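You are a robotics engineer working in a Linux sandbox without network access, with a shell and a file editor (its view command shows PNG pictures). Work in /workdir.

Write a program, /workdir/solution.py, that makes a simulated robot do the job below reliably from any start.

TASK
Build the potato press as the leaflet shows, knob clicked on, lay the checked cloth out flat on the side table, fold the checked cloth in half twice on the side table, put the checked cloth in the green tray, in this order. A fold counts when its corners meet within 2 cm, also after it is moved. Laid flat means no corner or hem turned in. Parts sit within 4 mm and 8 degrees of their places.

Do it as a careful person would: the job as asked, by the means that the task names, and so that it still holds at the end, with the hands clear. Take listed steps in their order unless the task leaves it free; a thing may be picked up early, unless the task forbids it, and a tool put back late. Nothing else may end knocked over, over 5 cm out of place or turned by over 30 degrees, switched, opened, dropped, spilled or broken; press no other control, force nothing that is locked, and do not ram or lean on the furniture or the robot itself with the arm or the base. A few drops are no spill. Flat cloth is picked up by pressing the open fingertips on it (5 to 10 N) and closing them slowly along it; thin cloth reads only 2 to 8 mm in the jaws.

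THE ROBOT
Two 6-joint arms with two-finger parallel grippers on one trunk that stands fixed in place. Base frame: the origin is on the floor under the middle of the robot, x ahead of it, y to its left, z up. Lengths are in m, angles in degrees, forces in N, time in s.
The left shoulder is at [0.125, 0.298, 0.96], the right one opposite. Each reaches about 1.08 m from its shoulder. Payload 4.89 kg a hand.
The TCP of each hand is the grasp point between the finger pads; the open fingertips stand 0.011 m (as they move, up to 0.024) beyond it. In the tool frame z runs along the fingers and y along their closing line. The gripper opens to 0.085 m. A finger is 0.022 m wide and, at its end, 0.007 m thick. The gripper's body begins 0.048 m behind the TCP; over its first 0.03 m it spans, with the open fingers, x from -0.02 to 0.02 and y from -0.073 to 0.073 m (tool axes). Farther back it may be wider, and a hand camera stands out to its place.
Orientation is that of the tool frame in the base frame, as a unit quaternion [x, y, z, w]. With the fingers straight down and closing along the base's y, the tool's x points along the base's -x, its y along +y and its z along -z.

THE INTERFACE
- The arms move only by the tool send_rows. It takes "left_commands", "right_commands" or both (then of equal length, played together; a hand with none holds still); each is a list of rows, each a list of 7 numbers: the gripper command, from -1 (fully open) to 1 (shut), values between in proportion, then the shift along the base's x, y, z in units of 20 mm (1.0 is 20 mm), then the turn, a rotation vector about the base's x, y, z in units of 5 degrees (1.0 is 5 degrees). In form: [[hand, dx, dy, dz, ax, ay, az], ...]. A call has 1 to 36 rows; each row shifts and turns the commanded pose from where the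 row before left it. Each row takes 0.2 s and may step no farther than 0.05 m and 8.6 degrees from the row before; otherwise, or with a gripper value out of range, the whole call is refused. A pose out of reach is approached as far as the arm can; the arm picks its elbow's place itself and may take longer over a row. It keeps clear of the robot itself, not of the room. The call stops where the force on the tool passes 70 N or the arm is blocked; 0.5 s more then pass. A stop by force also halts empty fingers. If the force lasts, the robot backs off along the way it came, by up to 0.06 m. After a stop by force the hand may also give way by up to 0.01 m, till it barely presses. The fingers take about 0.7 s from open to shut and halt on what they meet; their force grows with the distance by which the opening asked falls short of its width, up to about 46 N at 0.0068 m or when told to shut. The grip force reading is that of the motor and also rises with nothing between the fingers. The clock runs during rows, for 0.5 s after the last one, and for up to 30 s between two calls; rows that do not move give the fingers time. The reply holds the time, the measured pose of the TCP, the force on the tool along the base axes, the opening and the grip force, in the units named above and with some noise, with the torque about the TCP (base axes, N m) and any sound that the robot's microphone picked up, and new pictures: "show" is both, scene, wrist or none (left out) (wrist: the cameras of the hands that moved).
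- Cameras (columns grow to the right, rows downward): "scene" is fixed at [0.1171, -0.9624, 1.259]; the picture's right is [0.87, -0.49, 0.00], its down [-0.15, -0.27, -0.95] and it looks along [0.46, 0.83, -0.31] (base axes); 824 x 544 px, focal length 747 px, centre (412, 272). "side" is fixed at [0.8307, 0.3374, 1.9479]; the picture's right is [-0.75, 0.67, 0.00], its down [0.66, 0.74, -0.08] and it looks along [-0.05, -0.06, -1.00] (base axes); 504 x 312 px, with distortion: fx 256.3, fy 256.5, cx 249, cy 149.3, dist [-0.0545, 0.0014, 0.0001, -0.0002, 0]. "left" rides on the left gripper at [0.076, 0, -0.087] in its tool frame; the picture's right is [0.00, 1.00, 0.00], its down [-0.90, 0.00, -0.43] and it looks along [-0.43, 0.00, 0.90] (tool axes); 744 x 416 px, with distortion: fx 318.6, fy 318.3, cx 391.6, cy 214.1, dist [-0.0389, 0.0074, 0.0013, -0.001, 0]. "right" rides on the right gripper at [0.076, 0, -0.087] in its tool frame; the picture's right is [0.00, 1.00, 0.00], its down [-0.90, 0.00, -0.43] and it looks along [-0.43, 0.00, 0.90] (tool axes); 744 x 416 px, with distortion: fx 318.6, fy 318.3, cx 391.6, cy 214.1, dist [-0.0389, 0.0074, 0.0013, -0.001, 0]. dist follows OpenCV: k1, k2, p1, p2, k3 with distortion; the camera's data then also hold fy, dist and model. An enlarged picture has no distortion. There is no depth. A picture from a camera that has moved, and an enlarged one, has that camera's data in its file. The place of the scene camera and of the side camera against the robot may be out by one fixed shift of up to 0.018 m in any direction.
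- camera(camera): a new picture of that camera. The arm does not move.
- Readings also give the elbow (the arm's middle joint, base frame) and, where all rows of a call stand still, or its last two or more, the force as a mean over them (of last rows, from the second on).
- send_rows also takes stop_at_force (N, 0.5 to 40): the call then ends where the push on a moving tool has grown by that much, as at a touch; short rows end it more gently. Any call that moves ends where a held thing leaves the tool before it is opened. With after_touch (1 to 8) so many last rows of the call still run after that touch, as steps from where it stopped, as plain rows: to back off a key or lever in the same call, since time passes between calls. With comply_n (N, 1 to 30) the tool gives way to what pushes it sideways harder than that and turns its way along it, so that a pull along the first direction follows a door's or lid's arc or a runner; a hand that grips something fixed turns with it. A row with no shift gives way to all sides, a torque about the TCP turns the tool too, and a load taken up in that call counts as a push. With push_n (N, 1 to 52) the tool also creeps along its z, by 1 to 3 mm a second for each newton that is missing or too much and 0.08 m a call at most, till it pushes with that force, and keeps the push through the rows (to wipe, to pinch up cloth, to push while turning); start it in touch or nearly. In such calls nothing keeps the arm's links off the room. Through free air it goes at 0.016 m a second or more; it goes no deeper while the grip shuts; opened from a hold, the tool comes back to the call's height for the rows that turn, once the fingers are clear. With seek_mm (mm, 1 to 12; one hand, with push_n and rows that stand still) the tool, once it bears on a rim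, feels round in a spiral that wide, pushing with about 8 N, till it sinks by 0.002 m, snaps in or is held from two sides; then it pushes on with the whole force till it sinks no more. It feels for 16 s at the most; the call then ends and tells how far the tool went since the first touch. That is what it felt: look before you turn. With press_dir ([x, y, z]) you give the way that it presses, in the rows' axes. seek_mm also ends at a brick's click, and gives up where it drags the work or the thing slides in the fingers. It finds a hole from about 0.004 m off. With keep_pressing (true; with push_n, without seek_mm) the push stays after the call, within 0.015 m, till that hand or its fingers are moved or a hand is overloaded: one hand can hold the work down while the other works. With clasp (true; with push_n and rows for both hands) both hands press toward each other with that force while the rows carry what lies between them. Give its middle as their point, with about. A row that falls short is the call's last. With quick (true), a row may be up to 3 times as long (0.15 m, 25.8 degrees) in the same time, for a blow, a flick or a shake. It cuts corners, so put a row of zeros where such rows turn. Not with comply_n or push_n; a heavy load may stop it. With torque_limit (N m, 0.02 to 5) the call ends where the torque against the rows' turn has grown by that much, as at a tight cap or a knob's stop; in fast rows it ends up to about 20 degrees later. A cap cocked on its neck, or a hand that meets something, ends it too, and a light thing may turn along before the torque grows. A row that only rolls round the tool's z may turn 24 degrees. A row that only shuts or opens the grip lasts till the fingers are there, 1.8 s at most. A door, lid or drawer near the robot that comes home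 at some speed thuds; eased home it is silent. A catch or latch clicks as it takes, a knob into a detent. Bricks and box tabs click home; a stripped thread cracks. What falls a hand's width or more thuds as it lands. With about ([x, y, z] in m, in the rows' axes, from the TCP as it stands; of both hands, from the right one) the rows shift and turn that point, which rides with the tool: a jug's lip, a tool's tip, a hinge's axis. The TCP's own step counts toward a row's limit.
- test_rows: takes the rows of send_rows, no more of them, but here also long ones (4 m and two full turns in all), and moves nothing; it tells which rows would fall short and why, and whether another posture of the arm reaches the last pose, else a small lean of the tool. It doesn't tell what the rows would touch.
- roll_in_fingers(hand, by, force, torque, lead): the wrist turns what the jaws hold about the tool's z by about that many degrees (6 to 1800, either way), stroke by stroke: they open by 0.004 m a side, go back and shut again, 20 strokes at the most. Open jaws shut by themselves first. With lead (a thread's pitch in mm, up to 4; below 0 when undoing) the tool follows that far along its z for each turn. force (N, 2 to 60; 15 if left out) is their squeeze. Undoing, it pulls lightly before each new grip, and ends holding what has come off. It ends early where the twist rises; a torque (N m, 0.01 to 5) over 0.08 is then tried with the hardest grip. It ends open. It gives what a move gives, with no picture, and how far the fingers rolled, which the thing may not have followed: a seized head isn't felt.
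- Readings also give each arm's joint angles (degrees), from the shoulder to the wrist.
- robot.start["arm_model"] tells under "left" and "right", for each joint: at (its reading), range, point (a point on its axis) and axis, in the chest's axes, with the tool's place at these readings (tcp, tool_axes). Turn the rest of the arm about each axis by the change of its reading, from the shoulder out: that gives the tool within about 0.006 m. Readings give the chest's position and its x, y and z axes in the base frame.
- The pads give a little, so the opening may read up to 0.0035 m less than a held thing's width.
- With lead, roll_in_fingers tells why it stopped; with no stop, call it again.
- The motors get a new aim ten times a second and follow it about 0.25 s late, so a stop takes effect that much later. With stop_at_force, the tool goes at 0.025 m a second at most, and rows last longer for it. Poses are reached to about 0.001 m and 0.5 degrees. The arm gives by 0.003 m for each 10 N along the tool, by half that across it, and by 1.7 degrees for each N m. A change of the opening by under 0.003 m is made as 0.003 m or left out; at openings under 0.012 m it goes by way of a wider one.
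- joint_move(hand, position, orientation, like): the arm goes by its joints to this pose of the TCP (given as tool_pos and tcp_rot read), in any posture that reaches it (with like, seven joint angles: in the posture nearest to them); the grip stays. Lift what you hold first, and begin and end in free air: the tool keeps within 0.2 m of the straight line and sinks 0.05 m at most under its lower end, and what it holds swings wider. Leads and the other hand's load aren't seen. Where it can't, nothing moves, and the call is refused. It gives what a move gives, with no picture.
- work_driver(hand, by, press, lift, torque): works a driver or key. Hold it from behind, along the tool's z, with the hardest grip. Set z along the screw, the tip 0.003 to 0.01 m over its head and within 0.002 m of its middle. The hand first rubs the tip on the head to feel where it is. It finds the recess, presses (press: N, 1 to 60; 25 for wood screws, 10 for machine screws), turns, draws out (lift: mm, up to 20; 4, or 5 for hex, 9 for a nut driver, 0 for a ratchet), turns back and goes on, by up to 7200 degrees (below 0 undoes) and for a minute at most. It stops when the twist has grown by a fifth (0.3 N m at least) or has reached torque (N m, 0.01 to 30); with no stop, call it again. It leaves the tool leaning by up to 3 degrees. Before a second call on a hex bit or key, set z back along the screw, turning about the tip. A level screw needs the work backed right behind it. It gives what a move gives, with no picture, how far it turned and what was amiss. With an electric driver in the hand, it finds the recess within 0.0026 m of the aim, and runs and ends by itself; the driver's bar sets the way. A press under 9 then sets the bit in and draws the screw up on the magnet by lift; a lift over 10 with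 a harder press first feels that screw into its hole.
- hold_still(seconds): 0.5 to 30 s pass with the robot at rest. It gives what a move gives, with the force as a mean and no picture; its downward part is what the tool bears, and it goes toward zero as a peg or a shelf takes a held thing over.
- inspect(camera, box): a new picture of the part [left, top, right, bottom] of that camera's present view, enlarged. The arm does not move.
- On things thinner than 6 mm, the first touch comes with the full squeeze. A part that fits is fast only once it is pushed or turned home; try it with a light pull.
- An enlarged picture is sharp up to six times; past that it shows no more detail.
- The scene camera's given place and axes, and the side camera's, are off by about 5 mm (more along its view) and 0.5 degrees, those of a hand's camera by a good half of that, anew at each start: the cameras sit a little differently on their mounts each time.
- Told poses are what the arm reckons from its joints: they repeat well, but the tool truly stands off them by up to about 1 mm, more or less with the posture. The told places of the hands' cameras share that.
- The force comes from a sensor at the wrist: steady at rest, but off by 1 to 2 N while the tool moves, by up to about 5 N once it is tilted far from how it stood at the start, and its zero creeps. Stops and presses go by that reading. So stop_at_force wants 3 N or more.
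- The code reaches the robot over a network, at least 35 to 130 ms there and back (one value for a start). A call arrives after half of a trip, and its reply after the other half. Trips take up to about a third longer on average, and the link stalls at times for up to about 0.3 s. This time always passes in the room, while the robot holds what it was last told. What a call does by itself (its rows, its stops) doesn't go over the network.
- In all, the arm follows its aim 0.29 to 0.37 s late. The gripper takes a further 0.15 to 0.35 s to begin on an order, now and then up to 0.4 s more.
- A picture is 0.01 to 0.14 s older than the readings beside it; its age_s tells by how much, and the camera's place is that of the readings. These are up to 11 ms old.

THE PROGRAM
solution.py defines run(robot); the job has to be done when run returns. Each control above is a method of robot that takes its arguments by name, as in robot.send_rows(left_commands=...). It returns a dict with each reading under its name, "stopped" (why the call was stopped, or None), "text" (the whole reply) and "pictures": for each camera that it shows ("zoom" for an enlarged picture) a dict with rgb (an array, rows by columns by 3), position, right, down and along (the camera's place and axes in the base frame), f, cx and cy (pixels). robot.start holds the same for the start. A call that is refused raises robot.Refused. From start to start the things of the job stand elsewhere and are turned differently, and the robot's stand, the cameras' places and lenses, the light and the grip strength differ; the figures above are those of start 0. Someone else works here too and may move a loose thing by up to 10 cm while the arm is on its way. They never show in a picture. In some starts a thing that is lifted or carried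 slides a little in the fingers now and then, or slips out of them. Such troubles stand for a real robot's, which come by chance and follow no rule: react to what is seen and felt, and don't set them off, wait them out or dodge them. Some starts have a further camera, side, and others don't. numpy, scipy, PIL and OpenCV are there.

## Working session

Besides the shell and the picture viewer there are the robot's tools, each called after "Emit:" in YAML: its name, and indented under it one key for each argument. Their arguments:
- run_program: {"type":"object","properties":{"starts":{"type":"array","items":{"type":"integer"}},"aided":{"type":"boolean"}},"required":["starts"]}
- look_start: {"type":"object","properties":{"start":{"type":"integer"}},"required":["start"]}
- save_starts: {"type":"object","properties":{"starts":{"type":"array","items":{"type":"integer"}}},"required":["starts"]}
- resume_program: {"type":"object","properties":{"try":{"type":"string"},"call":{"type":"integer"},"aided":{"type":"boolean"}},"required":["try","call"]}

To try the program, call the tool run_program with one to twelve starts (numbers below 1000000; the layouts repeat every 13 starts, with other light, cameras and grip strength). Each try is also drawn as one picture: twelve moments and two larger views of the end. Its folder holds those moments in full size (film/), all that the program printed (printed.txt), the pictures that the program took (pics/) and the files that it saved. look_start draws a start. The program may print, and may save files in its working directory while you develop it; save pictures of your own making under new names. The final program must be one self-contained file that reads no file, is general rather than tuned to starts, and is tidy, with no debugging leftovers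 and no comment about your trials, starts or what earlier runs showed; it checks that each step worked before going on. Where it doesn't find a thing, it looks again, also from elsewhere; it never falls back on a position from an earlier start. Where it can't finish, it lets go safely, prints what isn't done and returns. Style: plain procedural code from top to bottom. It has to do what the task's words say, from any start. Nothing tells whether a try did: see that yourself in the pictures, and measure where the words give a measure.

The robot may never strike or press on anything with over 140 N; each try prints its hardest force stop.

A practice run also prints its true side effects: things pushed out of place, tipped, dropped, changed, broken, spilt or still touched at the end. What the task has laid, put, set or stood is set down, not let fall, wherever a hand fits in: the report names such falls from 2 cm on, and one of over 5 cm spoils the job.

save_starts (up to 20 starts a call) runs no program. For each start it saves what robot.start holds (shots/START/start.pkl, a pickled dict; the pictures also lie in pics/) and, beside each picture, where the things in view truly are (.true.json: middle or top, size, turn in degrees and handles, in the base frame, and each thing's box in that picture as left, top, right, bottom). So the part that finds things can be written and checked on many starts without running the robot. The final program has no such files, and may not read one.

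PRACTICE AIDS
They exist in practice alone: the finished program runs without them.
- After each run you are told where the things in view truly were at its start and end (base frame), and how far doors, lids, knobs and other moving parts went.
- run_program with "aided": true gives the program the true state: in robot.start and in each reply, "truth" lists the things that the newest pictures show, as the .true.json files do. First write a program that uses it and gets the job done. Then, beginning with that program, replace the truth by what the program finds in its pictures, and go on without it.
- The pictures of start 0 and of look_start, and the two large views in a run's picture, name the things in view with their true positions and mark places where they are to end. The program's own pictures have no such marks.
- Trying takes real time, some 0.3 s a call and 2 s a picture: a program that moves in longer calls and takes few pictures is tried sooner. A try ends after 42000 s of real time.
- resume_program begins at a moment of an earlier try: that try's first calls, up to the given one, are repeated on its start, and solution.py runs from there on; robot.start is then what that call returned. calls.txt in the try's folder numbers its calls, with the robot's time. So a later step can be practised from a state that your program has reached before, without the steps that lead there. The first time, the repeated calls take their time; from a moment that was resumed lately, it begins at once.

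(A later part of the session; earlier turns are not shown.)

View /workdir/m.png

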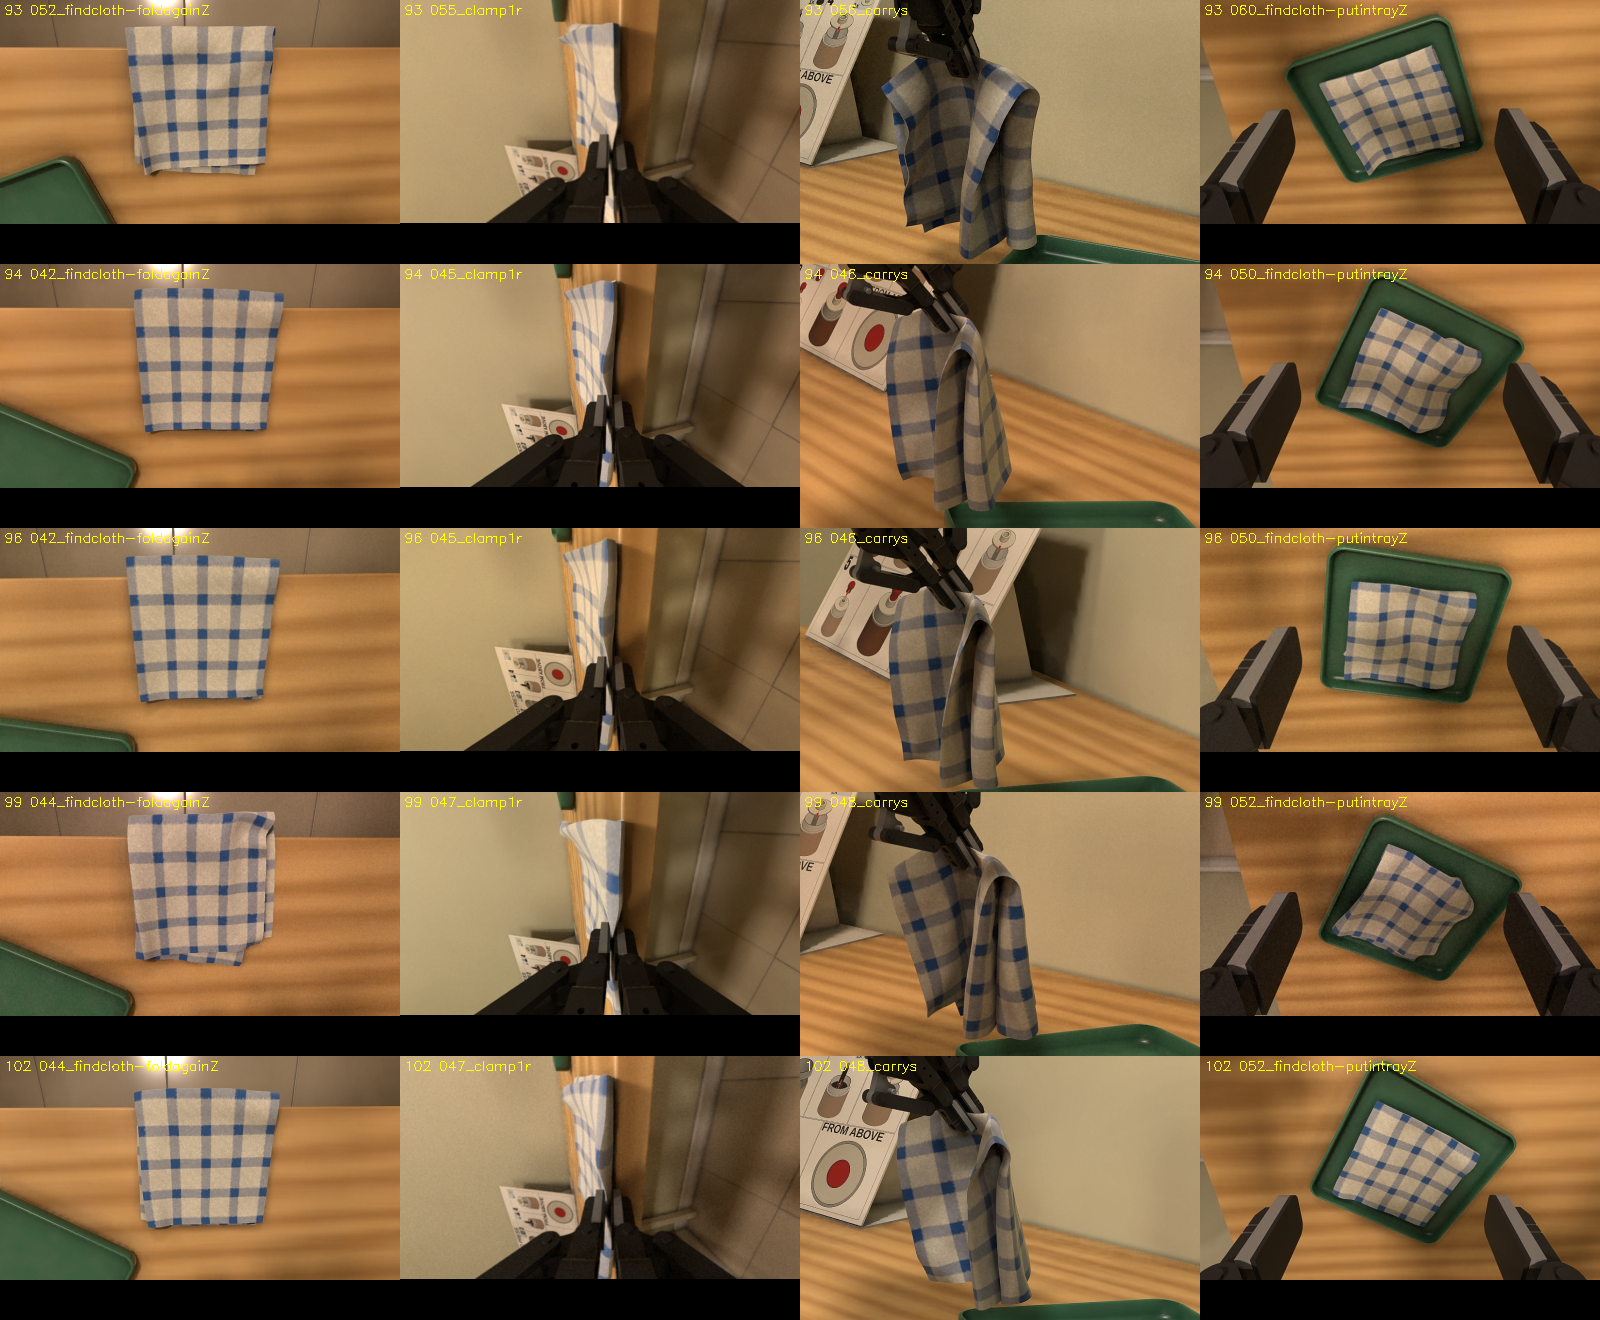

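```bash
cd /workdir && wc -l src/*.py && cat src/10_head.py src/30_arms.py
```

```text
   77 src/10_head.py
  131 src/20_vision.py
   89 src/25_flat_vision.py
  163 src/30_arms.py
  225 src/40_press.py
  345 src/50_cloth.py
   21 src/60_run.py
 1051 total
"""Build the potato press, spread the checked cloth, fold it twice and lay it in the green tray.

Lengths are in metres and angles in degrees, in the base frame. Poses are poses of the fingertips.
"""
import cv2
import numpy as np
from scipy.optimize import least_squares
from scipy.spatial.transform import Rotation

HANDS = ("left", "right")
SIDE = {"left": 1, "right": -1}
ARM_BASE = {"left": np.array([0.06, 0.42, 0.96]), "right": np.array([0.06, -0.42, 0.96])}
FINGERS_DOWN = Rotation.from_quat([0, 1, 0, 0])
TIP = 0.024            # how far the shut fingertips stand beyond the TCP
OPEN = 0.085           # widest opening of the fingers
TABLE = 0.74           # height of the side table
CLOTH = 0.333          # side of the cloth
TRAY = 0.225           # outer side of the tray
RIM = 0.025            # height of the tray's rim
FLOOR = TABLE + 0.004  # height of the tray's floor

# How the round things look from above. rings: (height, radius) of the circles that make the outline;
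# patch: radii between which the colour is taken; colour: see colours(); edge: weights of red, green
# and blue under which the thing is brighter than what lies round it; least: the likeness it must have.
PALE, DARK, RED, BRIGHT = (-1, 0, 1), (-1, 0, 0), (1, -1, 0), (0, 1, 0)
LOOKS = {
    "beaker": dict(rings=[(0.075, 0.0427)], patch=(0, 0.038), colour=(0.42, 0.18, -0.2), edge=PALE, least=0.4),
    "sieve": dict(rings=[(0.046, 0.047), (0.07, 0.0405)], patch=(0, 0.038), colour=(0.6, 0.22, -0.5), edge=PALE, least=0.45),
    "plunger": dict(rings=[(0.009, 0.036), (0.0, 0.036)], patch=(0.012, 0.031), colour=(0.55, 0.19, -1.2), edge=DARK, least=0.58),
    "lid": dict(rings=[(0.009, 0.043)], patch=(0.022, 0.04), colour=(0.62, 0.23, 0.45), edge=PALE, least=0.55),
    "knob": dict(rings=[(0.026, 0.02)], patch=(0, 0.015), colour=(-0.7, -0.9, -0.9), edge=RED, least=0.62),
    "filled sieve": dict(rings=[(0.046, 0.047), (0.07, 0.0405)], patch=(0, 0.038), colour=(0.46, 0.15, -1.75), edge=PALE, least=0.45),
    "pin": dict(rings=[(0.098, 0.005)], edge=BRIGHT),
}

# The parts in the leaflet's order. top, grip: heights of its top and of the fingertips on it; opening,
# width: of the fingers before and after they shut; rise: how much higher it sits in the press than on
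# the table; onto: what the press looks like before, with the rise and the top of that.
PARTS = {
    "sieve": dict(top=0.07, grip=0.042, opening=0.085, width=0.0805, rise=0.03, onto=("beaker", 0.0, 0.075)),
    "plunger": dict(top=0.098, grip=0.06, opening=0.04, width=0.0177, rise=0.033, onto=("sieve", 0.03, 0.1)),
    "lid": dict(top=0.022, grip=0.0115, opening=0.05, width=0.0347, rise=0.094, onto=("filled sieve", 0.03, 0.131)),
    "knob": dict(top=0.03, grip=0.008, opening=0.058, width=0.0397, rise=0.119, onto=("lid", 0.094, 0.131)),
}
ABOVE_PRESS = TABLE + 0.165  # the fingertips pass over everything at this height
ROUNDS = 16                  # how often the cloth is taken up at most to get it flat
LOOKOUTS = ((0.73, 0.5), (0.76, 0.15), (0.84, 0.62), (0.76, -0.1), (0.9, 0.35))

state = {}


class Failed(Exception):
    """A step did not work."""


# ---------------------------------------------------------------- geometry

def unit(v):
    return np.asarray(v, float) / np.linalg.norm(v)


def heading(v):
    return float(np.degrees(np.arctan2(v[1], v[0])))


def along(angle):
    return np.stack([np.cos(np.radians(angle)), np.sin(np.radians(angle))], -1)


def wrap(angle, period=360):
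    return (angle + period / 2) % period - period / 2


def distance(a, b):
    return float(np.linalg.norm(np.subtract(a, b)))


# ---------------------------------------------------------------- arms

def turn_of(hand):
    return Rotation.from_quat(state["now"][hand + "_tcp_rot"])


def tcp(hand):
    return np.array(state["now"][hand + "_tool_pos"], float)


def tip(hand):
    return tcp(hand) + turn_of(hand).apply([0, 0, TIP])


def width(hand):
    return state["now"][hand + "_grip_width"]


def yaw_of(hand):
    return heading(turn_of(hand).apply([0, 1, 0])) - 90


def leant(turn, lean, toward):
    """A turn of the hand, leant so that the fingers point toward a heading."""
    return Rotation.from_rotvec(lean * np.append(along(toward - 90), 0), degrees=True) * turn


def spare_reach(hand, point, turn):
    """How much farther the arm could stretch with its fingertips at this pose."""
    fingers = turn.apply([0, 0, 1])
    wrist = point - (0.242 + TIP) * fingers - ARM_BASE[hand]
    swing = heading(wrist) + SIDE[hand] * np.degrees(np.arcsin(0.134 / np.hypot(*wrist[:2])))
    across = np.append(along(swing + 90), 0)
    forearm_end = wrist - 0.1 * unit(np.cross(fingers, across))
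    return 0.816 - np.linalg.norm(forearm_end - (forearm_end @ across) * across)


def pose(hand, xy, z, yaw, lean=0.0, toward=0.0, give=None):
    """Fingertips at a place, turned by yaw and leant toward a heading.

    Where the arm needs it to reach, the hand leans further: away from the arm's base, or toward `give`.
    """
    point = np.array([xy[0], xy[1], z], float)
    turn = leant(Rotation.from_euler("z", yaw, degrees=True) * FINGERS_DOWN, lean, toward)
    give = heading(point - ARM_BASE[hand]) if give is None else give
    more = next((angle for angle in range(0, 44, 2) if spare_reach(hand, point, leant(turn, angle, give)) > 0.012), 44)
    return point, leant(turn, more, give)


def shifted(hand, *shifts):
    """Poses that lie by these shifts from the hand's present one."""
    return [(tip(hand) + shift, turn_of(hand)) for shift in shifts]


def grip_command(opening):
    return float(np.clip(1 - 2 * opening / OPEN, -1, 1))


def send(rows, **options):
    """Play rows for one hand or both. Tells whether a touch that was asked for ended them."""
    count = len(next(iter(rows.values())))
    for first in range(0, count, 36):
        commands = {hand + "_commands": rows[hand][first:first + 36] for hand in rows}
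        state["now"] = state["robot"].send_rows(**commands, **options)
        stopped = state["now"]["stopped"]
        if stopped and "stop_at_force" in options and "asked" in stopped:
            return True
        if stopped and not ("push_n" in options and "left the tool" in stopped):
            raise Failed(stopped)
    return False


def drawn_in(hand, point, turn):
    """A place on the way, drawn toward the arm's base if it is out of reach."""
    missing = max(0.004 - spare_reach(hand, point, turn), 0)
    return point - missing * np.append(unit((point - ARM_BASE[hand])[:2]), 0)


def move(paths, step=0.04, opening=None, **options):
    """Take hands through lists of poses, together. Tells whether a touch that was asked for ended the way."""
    if opening is not None:
        state["opening"].update(dict.fromkeys(paths, opening))
    tracks = {hand: [(tip(hand), turn_of(hand))] for hand in paths}
    for goals in zip(*paths.values()):
        starts = [track[-1] for track in tracks.values()]
        shifts = [goal[0] - start[0] for start, goal in zip(starts, goals)]
        swings = [(goal[1] * start[1].inv()).as_rotvec() for start, goal in zip(starts, goals)]
        count = 1 + int(max(np.linalg.norm(shifts, axis=1).max() / step, np.linalg.norm(swings, axis=1).max() / np.radians(8)))
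        for hand, start, shift, swing in zip(paths, starts, shifts, swings):
            for share in np.arange(1, count + 1) / count:
                turn = Rotation.from_rotvec(share * swing) * start[1]
                tracks[hand].append((drawn_in(hand, start[0] + share * shift, turn), turn))
    rows = {hand: [] for hand in paths}
    for hand, track in tracks.items():
        for (point, turn), (next_point, next_turn) in zip(track, track[1:]):
            shift = next_point - point - next_turn.apply([0, 0, TIP]) + turn.apply([0, 0, TIP])
            swing = (next_turn * turn.inv()).as_rotvec(degrees=True)
            rows[hand].append([grip_command(state["opening"][hand]), *(shift / 0.02).tolist(), *(swing / 5).tolist()])
    if send(rows, **options):
        return True
    if any(distance(tip(hand), path[-1][0]) > 0.028 for hand, path in paths.items()):
        raise Failed("an arm fell short of its aim")
    return False


def set_fingers(hands, openings, **options):
    """Take the fingers through some openings, a row each, while the hands stay."""
    state["opening"].update(dict.fromkeys(hands, openings[-1]))
    send({hand: [[grip_command(opening)] + [0.0] * 6 for opening in openings] for hand in hands}, **options)


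def press_down(hands, force, rows, **options):
    set_fingers(hands, [0.0] * rows, push_n=force, press_dir=[0, 0, -1], **options)


def raise_hands(hands):
    """Raise empty hands till they pass over everything."""
    low = [hand for hand in hands if tip(hand)[2] < ABOVE_PRESS - 0.005]
    if low:
        move({hand: [pose(hand, tip(hand)[:2], ABOVE_PRESS, yaw_of(hand))] for hand in low})


def park(hand):
    """Take a hand back from the table, out of the other's way."""
    place = (0.55, -0.3) if hand == "right" else (0.55, 0.5)
    if distance(tip(hand)[:2], place) > 0.01:
        raise_hands([hand])
        move({hand: [pose(hand, place, TABLE + 0.25, 0)]}, opening=OPEN)


def look(middle=None, z=TABLE, half=None):
    """A picture from the left hand's camera: all of it, or enlarged round a place."""
    if middle is None:
        picture = state["robot"].camera(camera="left")["pictures"]["left"]
    else:
        first, turn, point = state["camera"]
        change = turn_of("left") * turn.inv()
        camera = dict(first, position=tcp("left") + change.apply(first["position"] - point),
                      **{axis: change.apply(first[axis]) for axis in ("right", "down", "along")})
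        pixel = project(camera, middle, z)
        size = half * camera["f"] / ((np.append(middle, z) - camera["position"]) @ camera["along"])
        box = np.clip([pixel - size, pixel + size], 0, first["rgb"].shape[1::-1])
        picture = state["robot"].inspect(camera="left", box=box.astype(int).ravel().tolist())["pictures"]["zoom"]
    return remounted(picture, state["mount"])


def look_over(middle, z, yaw, ahead, depth, half, opening=None):
    """Bring the left camera `depth` above a place and `ahead` before it, and take an enlarged picture."""
    move({"left": [pose("left", middle + (0.076 - ahead) * along(yaw), z + depth - 0.111, yaw)]}, opening=opening)
    return look(middle, z, half)


def search(what, recognise, lookouts):
    """Look from one place after another until something is recognised in the picture."""
    raise_hands(["left"])
    for place in lookouts:
        move({"left": [pose("left", place, TABLE + 0.39, 0)]}, opening=OPEN)
        found = recognise(look())
        if found is not None:
            return found
    raise Failed(f"the {what} is not to be seen")
```

```bash
cd /workdir && cat src/50_cloth.py src/60_run.py
```

```text
# ---------------------------------------------------------------- the cloth

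def note_tray(middle, angle):
    """Note the tray's middle, the heading of its sides, and the y that its leftmost part has."""
    state["tray"], state["tray heading"] = middle, angle
    state["tray side"] = middle[1] + (TRAY / 2 - 0.015) * np.abs(along(angle)).sum() + 0.015


def find_tray():
    park("right")
    note_tray(*search("green tray", tray_in, ((0.74, 0.0), (0.7, -0.1), (0.8, 0.1)) + LOOKOUTS))


def near_tray(place, margin):
    offsets = along(state["tray heading"] + np.array([0, 90])) @ (place - state["tray"])
    return np.linalg.norm(np.maximum(np.abs(offsets) - TRAY / 2, 0)) < margin


def find_cloth(y):
    """Look for the cloth, first about this y, then closely from straight above it."""
    def recognise(picture):
        cloth, tray = cloth_in(picture), tray_in(picture)
        if tray and distance(tray[0], state["tray"]) > 0.015:
            note_tray(*tray)
        return cloth["hem"] if cloth["area"] > 0.01 else None

    park("right")
    hem = search("cloth", recognise, ((state["edge"] + 0.12, y),) + LOOKOUTS)
    middle, size = (hem.min(0) + hem.max(0)) / 2, np.ptp(hem, axis=0).max()
    point = np.array([hem[:, 0].min() + 0.09, middle[1], TABLE + max(0.25, 1.45 * size - 0.111)])
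    while spare_reach("left", point, FINGERS_DOWN) < 0.012:
        point[0] -= 0.01
    move({"left": [(point, FINGERS_DOWN)]})
    cloth = cloth_in(look(middle, TABLE, size / 2 + 0.05))
    if cloth["area"] < 0.01:
        raise Failed("the cloth is not where it was")
    return cloth


def over_cloth(hand, place, height, yaw, give=None):
    """A pose over the cloth. Raised on the left side, the right hand leans so that the left arm passes it."""
    lean = np.interp(place[1], (0.15, 0.27), (0, 20)) * np.interp(height, (0.03, 0.1), (0, 1)) if hand == "right" else 0
    return pose(hand, place, TABLE + height, yaw, lean, 90, give)


def gather(hands, bite, force):
    """Shut the fingertips slowly along the cloth while they press on it, and lift what they have gathered."""
    set_fingers(hands, [bite, bite, *np.arange(bite - 0.005, 0.0115, -0.005), 0, 0, 0], push_n=force, press_dir=[0, 0, -1])
    move({hand: shifted(hand, [0, 0, 0.02]) for hand in hands}, step=0.02)


def pinch(spots, bite, force=7):
    """Set the open fingertips on the cloth and pinch it up. spots: place and yaw by hand."""
    paths = {}
    for hand, (place, yaw) in spots.items():
        outward = yaw if abs(wrap(yaw - heading(place - ARM_BASE[hand][:2]))) < 90 else yaw + 180
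        heights = (0.12 if tip(hand)[2] > TABLE + 0.06 else 0.032, 0.032, 0.005)
        paths[hand] = [over_cloth(hand, place, height, yaw, outward) for height in heights]
    move({hand: path[:1] for hand, path in paths.items()}, opening=bite)
    move({hand: path[1:2] for hand, path in paths.items()}, step=0.023)
    move({hand: path[2:] for hand, path in paths.items()}, step=0.005, stop_at_force=12)
    if any(tip(hand)[2] > TABLE + 0.018 for hand in spots):
        raise Failed("the fingers met something over the cloth")
    gather(spots, bite, force)


def undo_pinch(hand, bite):
    """Press the shut fingertips on the table and open them there, which draws the pinched cloth out flat."""
    move({hand: shifted(hand, [0, 0, TABLE + 0.005 - tip(hand)[2]])}, step=0.01)
    set_fingers([hand], [0, 0, *np.arange(0.015, bite, 0.005), bite], push_n=7, press_dir=[0, 0, -1])


def holds(hand, thinnest=0.0009, thickest=0.02):
    return thinnest < width(hand) < thickest


def check_cloth_held(hands, thinnest=0.0009, thickest=0.02):
    if not all(holds(hand, thinnest, thickest) for hand in hands):
        raise Failed("the cloth is not in the fingers as it should be")


def release(hands, opening=0.04):
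    set_fingers(hands, [opening])
    move({hand: shifted(hand, [0, 0, 0.012], [0, 0, 0.03], [0, 0, 0.08]) for hand in hands})


def give_up_hold():
    """Lay whatever the fingers still hold of the cloth on the table, and let go of it."""
    hands = [hand for hand in HANDS if state["opening"][hand] == 0]
    if not hands:
        return
    places = np.array([tip(hand) for hand in hands])
    if places[:, 2].max() > TABLE + 0.06 and any(holds(hand) for hand in hands):
        ahead, sideways = state["edge"] + 0.32 - places[:, 0].max(), state["tray side"] + 0.2 - places[:, 1].mean()
        try:
            move({hand: [over_cloth(hand, tip(hand)[:2] + shift, height, yaw_of(hand))
                         for shift, height in (((ahead / 2, sideways), 0.13), ((ahead, sideways), 0.02))] for hand in hands})
        except Failed:
            pass
    release(hands)


def take_tip(hand, place, inward, yaw):
    """Pinch a tip of the crumpled cloth; after a miss, farther in and with a wider bite."""
    for inset, bite in ((0.016, 0.04), (0.028, 0.055), (0.042, 0.055)):
        pinch({hand: (place + inset * inward, yaw)}, bite)
        if holds(hand):
            return
    check_cloth_held([hand])


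def draw_out(cloth, by):
    """Draw the cloth's left tip further to the left; where there is no room for that, draw its right tip near."""
    place = outmost_tip(cloth, 100)
    goal = place + by * along(80 if place[0] < state["edge"] + 0.28 else 110)
    if goal[1] > state["tray side"] + 0.45:
        place, goal = outmost_tip(cloth, -135), np.array([state["edge"] + 0.1, state["tray side"] + 0.07])
    inward = unit(cloth["middle"] - place)
    take_tip("left", place, inward, wrap(heading(inward) + 90, 180))
    move({"left": [pose("left", goal + tip("left")[:2] - place, TABLE + 0.008, yaw_of("left"))]}, step=0.02)
    release(["left"])


def take_tips(cloth):
    """Pinch the tips that stick out of the crumpled cloth to the left and toward the robot.

    Gives the yaws at which they hang untwisted, or None if one had first to be drawn out.
    """
    left = outmost_tip(cloth, 100)
    right = outmost_tip(cloth, 157, away_from=left)
    if distance(left, right) < 0.165 or near_tray(right, 0.035) or right[0] > state["edge"] + 0.28:
        return draw_out(cloth, max(0.215 - distance(left, right), 0.05))
    inward, across = unit(cloth["middle"] - left), unit((cloth["middle"] - right) * [1, 0.5])
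    yaw = wrap(heading(inward) + 90, 180)
    take_tip("left", left, inward, yaw)
    take_tip("right", right, across, (heading(across) + 35) / 2)
    return {"left": wrap(yaw - 70 - heading(inward)), "right": 50}


def take_hem(cloth, bite, inset):
    """Pinch both ends of the near or the right hem, whichever shows more of its length, a finger outside it.

    Gives the yaws at which they hang untwisted, or None if the cloth had first to be drawn off the tray.
    """
    hems = {180: (135, -135), -90: (-45, -135)}
    ends = {side: [outmost_tip(cloth, toward) for toward in hems[side]] for side in hems}
    side = max(hems, key=lambda side: min(distance(*ends[side]), CLOTH - 0.025) + 0.00005 * side)
    left, right = ends[side]
    if distance(left, right) < 0.2:
        return take_tips(cloth)
    if near_tray(left, 0.015) or near_tray(right, 0.015):
        return draw_out(cloth, 0.07)
    hem = heading(left - right)
    inward = along(hem + (90 if side == -90 else -90)) * (inset + bite / 2)
    yaws = {"left": -90 if side == 180 else 90, "right": 90}
    pinch({"left": (left - 0.013 * along(hem) + inward, hem - 90 + yaws["left"]),
           "right": (right + 0.013 * along(hem) + inward, hem - 90 + yaws["right"])}, bite)
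    check_cloth_held(HANDS)
    return yaws


def spread(yaws, low):
    """Hang the cloth before the table, stretch it, draw it up over the edge and let go of it on the way.

    Let go from above, the held corners fall flat; let go low, the fingers sweep a doubled hem open.
    """
    edge = state["edge"]
    half = np.clip(distance(tip("left"), tip("right")) / 2, 0.095, 0.13)
    y = state["tray side"] + 0.03 + CLOTH / 2

    def both(way):
        return {hand: [pose(hand, (edge + x, y + SIDE[hand] * half), TABLE + z, yaws[hand]) for x, z in way] for hand in HANDS}

    lift = {hand: [over_cloth(hand, tip(hand)[:2] - [0.03, 0], 0.16, yaws[hand])] for hand in HANDS}
    move({hand: lift[hand] + path for hand, path in both(((0.025, 0.34), (-0.055, 0.32))).items()})
    check_cloth_held(HANDS)
    wider = {hand: shifted(hand, [0, SIDE[hand] * (0.16 - half), 0]) for hand in HANDS}
    taut = move(wider, step=0.005, stop_at_force=4)
    check_cloth_held(HANDS)
    half = (tip("left")[1] - tip("right")[1]) / 2 - 0.001 * taut
    y = min(y, state["tray side"] + 0.075 + half)
    if low:
        move(both(((-0.045, 0.1), (0.045, 0.04), (0.305, 0.015), (0.325, 0.007))))
        check_cloth_held(HANDS)
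        set_fingers(HANDS, [0.025])
        move(both(((0.34, 0.009), (0.36, 0.012), (0.365, 0.027), (0.345, 0.08))))
    else:
        end = 0.305 if half > 0.14 else 0.315
        move(both(((-0.045, 0.11), (0.045, 0.065), (end - 0.05, 0.065), (end, 0.06))))
        check_cloth_held(HANDS)
        creeping = [(end + 0.005 * row, 0.06 - 0.001 * row) for row in range(1, 7)]
        move(both(creeping + [(end + 0.045, 0.06), (end + 0.045, 0.1)]), opening=0.02)


def smooth_far_corners(corners):
    """Stroke the two far corners outward with shut fingers and press them flat."""
    places = {"left": corners[2], "right": corners[3]}
    outward = {hand: unit(places[hand] - corners.mean(0)) for hand in HANDS}
    way = ((0.06, 0.14), (0.06, 0.06), (0.05, 0.014), (0.03, 0.01), (0.02, 0.006), (0.011, 0.0045))
    move({hand: [pose(hand, places[hand] - back * outward[hand], TABLE + z, heading(outward[hand]) - 90 * SIDE[hand])
                 for back, z in way] for hand in HANDS}, opening=0.0)
    press_down(HANDS, 5, 8)
    move({hand: shifted(hand, [0, 0, 0.02], [0, 0, 0.08]) for hand in HANDS})


def lies_square(cloth, corners):
    """Whether the cloth shows its whole size, and lies where it can be folded."""
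    return (cloth["area"] > 0.955 * CLOTH ** 2 and np.abs(sides_of(corners) - CLOTH - 0.002).max() < 0.014
            and corners[:, 0].min() > state["edge"] + 0.003 and abs(corners[0, 0] - corners[1, 0]) < 0.05
            and corners[:, 0].max() < state["edge"] + 0.4 and corners[:, 1].min() < state["tray side"] + 0.08
            and not near_tray((corners[0] + corners[3]) / 2, 0.005))


def lay_flat():
    """Spread the cloth out till nothing is turned in. Gives its corners."""
    trouble, misses, low, strokes = "the cloth does not come flat", 0, True, None
    for _ in range(ROUNDS):
        try:
            make_room()
            cloth = find_cloth(state["tray side"] + 0.19)
            corners = corners_of(cloth) if cloth["area"] > 0.5 * CLOTH ** 2 else None
            if strokes is not None and corners is not None and lies_square(cloth, corners):
                gaps = corner_gaps(cloth, corners)
                if strokes > 0 and gaps.max() < 0.012:
                    return corners
                if strokes < 2 and gaps[:2].max() < 0.012:
                    smooth_far_corners(corners)
                    strokes += 1
                    continue
            strokes = None
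            yaws = take_tips(cloth) if corners is None else take_hem(cloth, *((0.036, -0.005), (0.045, -0.002))[misses % 2])
            if yaws and yaws["right"] == 90:
                low = not low and max(width(hand) for hand in HANDS) > 0.002
                spread(yaws, low)
                strokes = 0 if low else 1
            elif yaws:
                spread(yaws, False)
        except Failed as reason:
            trouble, misses, strokes = reason, misses + 1, None
            give_up_hold()
    raise Failed(trouble)


def fold_once(corners):
    """Lift the cloth by the middles of its near and far hems and lay it down doubled. Gives the strip's corners."""
    near, far = corners[:2].mean(0), corners[2:].mean(0)
    inward = unit(far - near)
    pinch({"left": (far - 0.016 * inward, heading(corners[2] - corners[3]) - 90),
           "right": (near + 0.015 * inward, heading(corners[1] - corners[0]) - 90)}, 0.05)
    check_cloth_held(HANDS, thickest=0.0045)
    state["one ridge"] = min(width("left"), width("right"))
    side, half = state["tray side"], distance(tip("left"), tip("right")) / 2
    move({hand: [over_cloth(hand, tip(hand)[:2], 0.08, yaw_of(hand))] for hand in HANDS}, step=0.03)
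    way = ((0.21, 0.18), (0.31, 0.18), (0.32, 0.155), (0.27, 0.125), (0.22, 0.08), (0.16, 0.035), (0.11, 0.015), (0.06, 0.008))
    move({hand: [over_cloth(hand, (state["edge"] + 0.19 + SIDE[hand] * half, side + y), z, 0) for y, z in way]
          for hand in HANDS}, step=0.03)
    check_cloth_held(HANDS)
    release(HANDS)

    cloth = find_cloth(side + 0.12)
    corners = corners_of(cloth)
    if np.abs(sides_of(corners) - [0.17, 0.342, 0.17, 0.342]).max() > 0.016:
        raise Failed("the corners of the first fold do not meet")
    return corners


def fold_again(corners):
    """Lift the strip by its middle and lay it down doubled, the new fold just over the table's edge."""
    edge, y = state["edge"], state["tray side"] + 0.105
    open_side, fold_side = corners[1:3].mean(0), corners[[0, 3]].mean(0)
    inward = unit(fold_side - open_side)
    yaw = heading(corners[2:].mean(0) - corners[:2].mean(0))
    pinch({"left": (open_side + 0.018 * inward, yaw - 90), "right": (fold_side - 0.022 * inward, yaw + 90)}, 0.05, second_force())
    for force in (10, 13):
        if not holds("left", state["one ridge"] + 0.0003):
            undo_pinch("left", 0.05)
            probe("undone")
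            gather(["left"], 0.05, force)
    check_cloth_held(["left"], state["one ridge"] + 0.0003)
    check_cloth_held(["right"])
    half = distance(tip("left"), tip("right")) / 2

    def both(way, aside=0.0):
        return {hand: [pose(hand, (edge + x, y + SIDE[hand] * (half + aside)), TABLE + z, -90 * SIDE[hand], lean)
                       for x, z, lean in way] for hand in HANDS}

    move({hand: [pose(hand, tip(hand)[:2], TABLE + 0.18, -90 * SIDE[hand])] for hand in HANDS}, step=0.04)
    probe("f2hang")
    move(both(((0.275, 0.18, 10), (0.285, 0.16, 15), (0.225, 0.125, 15), (0.165, 0.07, 25), (0.105, 0.032, 38),
               (0.06, 0.018, 50), (0.03, 0.013, 62), (0.0, 0.011, 70), (-0.001, 0.005, 70))), step=0.03)
    check_cloth_held(HANDS)
    probe("f2laid")
    move(both([(-0.003, 0.008, 70)] * 3), opening=0.018)
    move(both([(-0.003, 0.008, 70)], 0.045), step=0.015)
    move(both(((0.003, 0.022, 70), (0.06, 0.06, 55), (0.12, 0.12, 30), (0.12, 0.17, 10)), 0.05), step=0.03)

    cloth = find_cloth(y)
    return cloth


def put_in_tray(cloth):
    """Take the folded cloth by the fold that overhangs the table and draw it over the far rim into the tray."""
    edge = state["edge"]
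    across = cloth["hem"][cloth["hem"][:, 0] < edge + 0.03, 1]
    y = (across.min() + across.max()) / 2
    find_tray()
    park("left")

    def take_right(way, **options):
        move({"right": [pose("right", place, TABLE + z, toward + 90, lean, toward) for place, z, lean, toward in way]}, **options)

    take_right([((edge - 0.01, y), 0.2, 30, 0)], opening=0.05)
    take_right([((edge + x, y), z, 72, 0) for x, z in ((-0.055, 0.04), (-0.04, 0.002), (-0.002, -0.004))])
    probe("clamp0")
    for x, z, opening in ((0.0, 0.002, 0.03), (0.001, 0.005, 0.015)):
        take_right([((edge + x, y), z, 72, 0)], step=0.003, opening=opening)
    set_fingers(["right"], [0.0])
    probe("clamp1")
    check_cloth_held(["right"], 0.002)

    tray, toward = state["tray"], wrap(state["tray heading"] - 15, 90) + 15
    lift = [((edge + x, y), z, lean, 0) for x, z, lean in ((0.005, 0.03, 68), (0.085, 0.14, 45), (0.125, 0.2, 40))]
    take_right(lift + [((tray + (edge + 0.125, y)) / 2, 0.21, 40, toward / 2)])
    check_cloth_held(["right"], 0.002)
    probe("carry")
    take_right([(tray + ahead * along(toward), z, lean, toward) for ahead, z, lean in tray_way()], step=0.03)
    check_cloth_held(["right"], 0.002)
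    probe("intray")
    move({"right": shifted("right", *[[0, 0, 0.004]] * 3)}, opening=0.016)
    move({"right": shifted("right", *np.outer([-0.015, -0.035, -0.09], turn_of("right").apply([0, 0, 1])))}, step=0.03)
    find_cloth(tray[1])


def tray_way():
    return ((0.12, 0.204, 42), (0.125, 0.154, 42), (0.09, 0.124, 42), (0.04, 0.079, 42), (0.0, 0.044, 42), (-0.03, 0.022, 42), (-0.05, 0.015, 42))


def second_force():
    return 7


def probe(name):
    pass


# ---------------------------------------------------------------- the job

def begin(robot):
    state.update({"robot": robot, "now": robot.start, "mount": np.zeros(6), "press": None, "axis": None, "ruled out": [], "taken from": None,
                  "opening": dict.fromkeys(HANDS, OPEN)})
    state["camera"] = robot.camera(camera="left")["pictures"]["left"], turn_of("left"), tcp("left")
    park("right")


def run(robot):
    begin(robot)
    try:
        build_press()
        state["edge"] = search("table's edge", front_edge, ((0.72, 0.1),) + LOOKOUTS)
        find_tray()
        put_in_tray(fold_again(fold_once(lay_flat())))
    except Failed as reason:
        print("Not done:", reason)
        give_up_hold()
    for hand in HANDS:
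        park(hand)
```

```bash
cd /workdir && cat src/20_vision.py src/25_flat_vision.py
```

```text
# ---------------------------------------------------------------- pictures

def remounted(picture, error):
    """The picture with its camera shifted and turned by the error of its mount, in its own axes."""
    axes = np.array([picture["right"], picture["down"], picture["along"]], float).T
    right, down, ahead = (axes @ Rotation.from_rotvec(error[3:]).as_matrix()).T
    return dict(picture, position=picture["position"] + axes @ error[:3], right=right, down=down, along=ahead)


def project(picture, xy, z):
    """Pixels at which points at height z show."""
    xy = np.asarray(xy, float)
    ray = np.concatenate([xy, np.full_like(xy[..., :1], z)], -1) - picture["position"]
    depth = np.maximum(ray @ picture["along"], 1e-3)
    x, y = ray @ picture["right"] / depth, ray @ picture["down"] / depth
    k1, k2, p1, p2, _ = picture.get("dist", (0, 0, 0, 0, 0))
    r2 = np.minimum(x * x + y * y, 3.0)
    gain = 1 + k1 * r2 + k2 * r2 * r2
    x, y = x * gain + 2 * p1 * x * y + p2 * (r2 + 2 * x * x), y * gain + p1 * (r2 + 2 * y * y) + 2 * p2 * x * y
    return np.stack([x * picture["f"] + picture["cx"], y * picture.get("fy", picture["f"]) + picture["cy"]], -1)


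def unproject(picture, pixels, z):
    """Where pixels of an enlarged picture lie at height z."""
    x, y = ((pixels - [picture["cx"], picture["cy"]]) / picture["f"]).T
    ray = np.outer(x, picture["right"]) + np.outer(y, picture["down"]) + picture["along"]
    return picture["position"][:2] + ray[:, :2] * ((z - picture["position"][2]) / ray[:, 2:])


def sample(picture, xy, z):
    """Colours of a grid of points at height z; NaN where the picture does not show them."""
    pixels = project(picture, xy, z).astype(np.float32)
    rgb = np.asarray(picture["rgb"], np.float32)
    return cv2.remap(rgb, pixels[..., 0], pixels[..., 1], cv2.INTER_LINEAR, borderValue=(np.nan,) * 3)


def grid(middle, half, step):
    """Points of a square in the base's x (rows) and y (columns)."""
    offsets = np.arange(-half, half, step)
    return np.stack(np.meshgrid(middle[0] + offsets, middle[1] + offsets, indexing="ij"), -1)


def wood_colour(picture):
    """Colour of the table top in this picture: that of its most common orange."""
    rgb = cv2.blur(np.asarray(picture["rgb"], np.float32), (5, 5))[::4, ::4].reshape(-1, 3) + 2
    blue, green = np.log(rgb[:, 2] / rgb[:, 0]), np.log(rgb[:, 1] / rgb[:, 0])
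    orange = (blue < -0.55) & (green > -0.6) & (green < -0.1) & (rgb[:, 0] > 0.4 * np.percentile(rgb[:, 0], 95))
    if orange.sum() < 50:
        return np.median(rgb, 0)
    orange &= blue < np.percentile(blue[orange], 25) + 0.2
    return np.median(rgb[orange], 0)


def colours(picture, xy, z):
    """Blue over red, green over red and brightness, as logarithms against the table top."""
    rgb = (cv2.GaussianBlur(sample(picture, xy, z), (0, 0), 0.8) + 2) / wood_colour(picture)
    logs = np.log(rgb)
    return np.stack([logs[..., 2] - logs[..., 0], logs[..., 1] - logs[..., 0], logs[..., 1]], -1)


def ring_mean(values, inner, outer, step):
    offsets = np.arange(-int(outer / step), int(outer / step) + 1) * step
    radius = np.hypot(*np.meshgrid(offsets, offsets))
    kernel = ((radius >= inner) & (radius <= outer)).astype(np.float32)
    return cv2.filter2D(values.astype(np.float32), -1, kernel / kernel.sum(), borderType=cv2.BORDER_CONSTANT)


def spot(picture, name, rise=0.0, near=None, avoid=()):
    """The place that looks most like a round thing, but for those to avoid, and how much so (0 to 1)."""
    look, step = LOOKS[name], 0.002
    height, radius = look["rings"][0]
    xy = grid(picture["position"][:2] + 0.15 * picture["along"][:2], 0.45, step) if near is None else grid(near, 0.19, step)
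    seen = np.nan_to_num(colours(picture, xy, TABLE + rise + height))
    own = seen[..., 1] < -0.4 if name == "knob" else seen[..., 0] > 0.2
    filled = ring_mean(own, *look["patch"], step)
    free = 1 - ring_mean(own, radius + 0.003, radius + 0.009, step)
    spread = (0.6, 0.4, 0.8) if name == "knob" else (0.2, 0.15, 0.4)
    off = (ring_mean(seen, *look["patch"], step) - look["colour"]) / spread
    wood = (np.abs(colours(picture, xy, TABLE)[..., :2]) < (0.25, 0.15)).all(-1)
    on_table = np.clip(ring_mean(wood, radius + 0.006, radius + 0.03, step) * (2.5 + 25 * rise), 0, 1)
    score = filled ** 2 * free * on_table * np.exp(-0.5 * (off ** 2).sum(-1))
    for place in avoid:
        score[np.linalg.norm(xy - place, axis=-1) < 0.05] = 0
    best = np.unravel_index(np.argmax(score), score.shape)
    return xy[best], float(score[best])


def outline(picture, name, middle, rise=0.0, search=0.012):
    """Fit a round thing's outline. Gives its middle, the share of the outline found, and its pixels."""
    look = LOOKS[name]
    eye = picture["position"]
    z = TABLE + rise + look["rings"][0][0]
    scales = np.array([(eye[2] - z) / (eye[2] - TABLE - rise - height) for height, _ in look["rings"]])
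    radii = scales * [radius for _, radius in look["rings"]]
    normals = along(np.arange(0, 360, 4.0))
    weights = np.array(look["edge"]) / wood_colour(picture)
    middle = np.array(middle, float)
    for reach in (search, search / 2, search / 5):
        middles = eye[:2] + np.outer(scales, middle - eye[:2])
        outermost = np.argmax(normals @ middles.T + radii, 1)
        points = middles[outermost] + radii[outermost, None] * normals
        steps = np.arange(-reach - 0.001, reach + 0.001, 0.0002)
        profiles = sample(picture, points[:, None] + steps[:, None] * normals[:, None], z) @ weights
        fall = -np.gradient(cv2.GaussianBlur(profiles, (0, 0), sigmaX=2.5, sigmaY=0.6), axis=1)
        fall = np.nan_to_num(fall)[:, 5:-5]
        offsets, strength = steps[5:-5][np.argmax(fall, 1)], fall.max(1)
        usable = strength > max(0.0015, 0.15 * np.percentile(strength, 80))
        if usable.sum() < 15:
            return middle, 0.0, None
        fit = least_squares(lambda v: np.append((normals @ v[:2] + v[2] - offsets)[usable], 1.5 * v[2]),
                            np.zeros(3), loss="soft_l1" if reach == search else "cauchy", f_scale=reach / 8).x
        middle += fit[:2]
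    good = usable & (np.abs(normals @ fit[:2] + fit[2] - offsets) < 0.0008)
    if abs(fit[2]) > 0.002:
        return middle, 0.0, None
    return middle, float(good.mean()), project(picture, (points + offsets[:, None] * normals)[good], z)


def mount_error(views, middle):
    """The error of the camera's mount under which all views of the lid agree, and what misfit stays."""
    height, radius = LOOKS["lid"]["rings"][0]

    def misfit(v):
        rims = [unproject(remounted(picture, v[:6]), pixels, TABLE + height) for picture, pixels in views]
        return np.concatenate([np.linalg.norm(rim - v[6:8], axis=1) - radius - v[8] for rim in rims])

    prior = np.array([0.4, 0.4, 0.4, 0.2, 0.2, 0.2, 0, 0, 3])
    fit = least_squares(lambda v: np.append(misfit(v), prior * v), [0, 0, 0, 0, 0, 0, *middle, 0], x_scale=0.001).x
    return fit[:6], float(np.sqrt(np.mean(misfit(fit) ** 2)))


def green(seen):
    return seen[..., 1] - 0.5 * seen[..., 0] > 0.22


def largest_patch(mask, xy, weights):
    """Outline and filled mask of the connected patch that holds the most weight."""
    mask = cv2.morphologyEx(mask.astype(np.uint8), cv2.MORPH_OPEN, np.ones((3, 3), np.uint8))
    count, labels = cv2.connectedComponents(mask)
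    totals = np.bincount(labels.ravel(), weights.ravel(), count)[1:]
    if not totals.any():
        return np.zeros((0, 2)), np.zeros_like(mask)
    contours, _ = cv2.findContours(np.uint8(labels == 1 + np.argmax(totals)), cv2.RETR_EXTERNAL, cv2.CHAIN_APPROX_NONE)
    columns, rows = contours[0][:, 0].T
    return xy[rows, columns], cv2.drawContours(np.zeros_like(mask), contours, 0, 1, -1)


def front_edge(picture):
    """The x of the table's front edge: where the wood begins, seen from the robot."""
    xy = grid(picture["position"][:2], 0.2, 0.001)
    tints = colours(picture, xy, TABLE)[..., 0]
    shown = np.isfinite(tints).any(1)
    tint, x = np.nanmedian(tints[shown], axis=1), xy[shown, 0, 0]
    first = np.argmax(np.convolve(tint < 0.2, np.ones(12), "valid") == 12)
    if first < 6:
        return None
    near = slice(first - 6, first + 7)
    return float(x[near][np.argmin(np.gradient(tint[near]))])


def tray_in(picture):
    """The tray's middle and the heading of its sides, or None."""
    xy = grid(picture["position"][:2] + 0.15 * picture["along"][:2], 0.4, 0.002)
    mask = green(np.nan_to_num(colours(picture, xy, TABLE + RIM)))
    rim, _ = largest_patch(mask, xy, mask)
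    if len(rim) < 100:
        return None
    middle, sides, angle = cv2.minAreaRect(rim.astype(np.float32))
    return (np.array(middle), angle) if np.abs(np.subtract(sides, TRAY)).max() < 0.02 else None


def cloth_in(picture, z=TABLE + 0.002):
    """The cloth's outline over the table, its area, and how much of a small disc it covers at each point.

    That share is a half along a straight hem and a quarter at a square corner.
    """
    step = 0.001
    xy = grid(picture["position"][:2] + 0.1 * picture["along"][:2], 0.36, step)
    seen = np.nan_to_num(colours(picture, xy, z))
    woven = (seen[..., 0] > 0.3) & ~green(seen) & (xy[..., 0] > state["edge"])
    checks = cv2.erode(np.uint8(woven & (seen[..., 0] > 1.05)), np.ones((3, 3), np.uint8))
    woven &= cv2.distanceTransform(1 - checks, cv2.DIST_L2, 3) < 0.055 / step
    hem, filled = largest_patch(woven, xy, checks)
    rows, columns = np.round((hem - xy[0, 0]) / step).astype(int).T
    return dict(hem=hem, cover=ring_mean(filled, 0, 0.018, step)[rows, columns], area=filled.sum() * step ** 2,
                middle=xy[filled > 0].mean(0) if len(hem) else None)


def outmost_tip(cloth, toward, away_from=None):
    """The pointed part of the cloth's outline that sticks out farthest toward a heading."""
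    score = cloth["hem"] @ along(toward) - 0.6 * np.maximum(cloth["cover"] - 0.34, 0)
    if away_from is not None:
        score[np.linalg.norm(cloth["hem"] - away_from, axis=1) < 0.06] = -np.inf
    near = np.linalg.norm(cloth["hem"] - cloth["hem"][np.argmax(score)], axis=1) < 0.008
    return cloth["hem"][near][np.argmin(cloth["cover"][near])]


def corners_of(cloth):
    """Corners of the four straight lines that fit the outline: near right, near left, far left, far right."""
    middle, _, angle = cv2.minAreaRect(cloth["hem"].astype(np.float32))
    lines = []
    for bearing in wrap(angle, 90) + np.array([-90, 180, 90, 0]):
        out, sideways = (cloth["hem"] - middle) @ along(bearing), (cloth["hem"] - middle) @ along(bearing + 90)
        on_side = (out > 0) & (np.abs(sideways) < 0.8 * np.abs(sideways).max())
        slope, offset = np.polyfit(sideways[on_side], out[on_side], 1)
        lines.append(np.append(along(bearing) - slope * along(bearing + 90), -offset))
    crossings = np.cross(lines, np.roll(lines, -1, axis=0))
    return middle + crossings[:, :2] / crossings[:, 2:]


def sides_of(corners):
    """Lengths of the near, left, far and right side."""
    return np.linalg.norm(corners - np.roll(corners, -1, axis=0), axis=1)


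def corner_gaps(cloth, corners):
    """How far the outline falls short of each corner."""
    return np.linalg.norm(cloth["hem"][:, None] - corners, axis=2).min(0)
```

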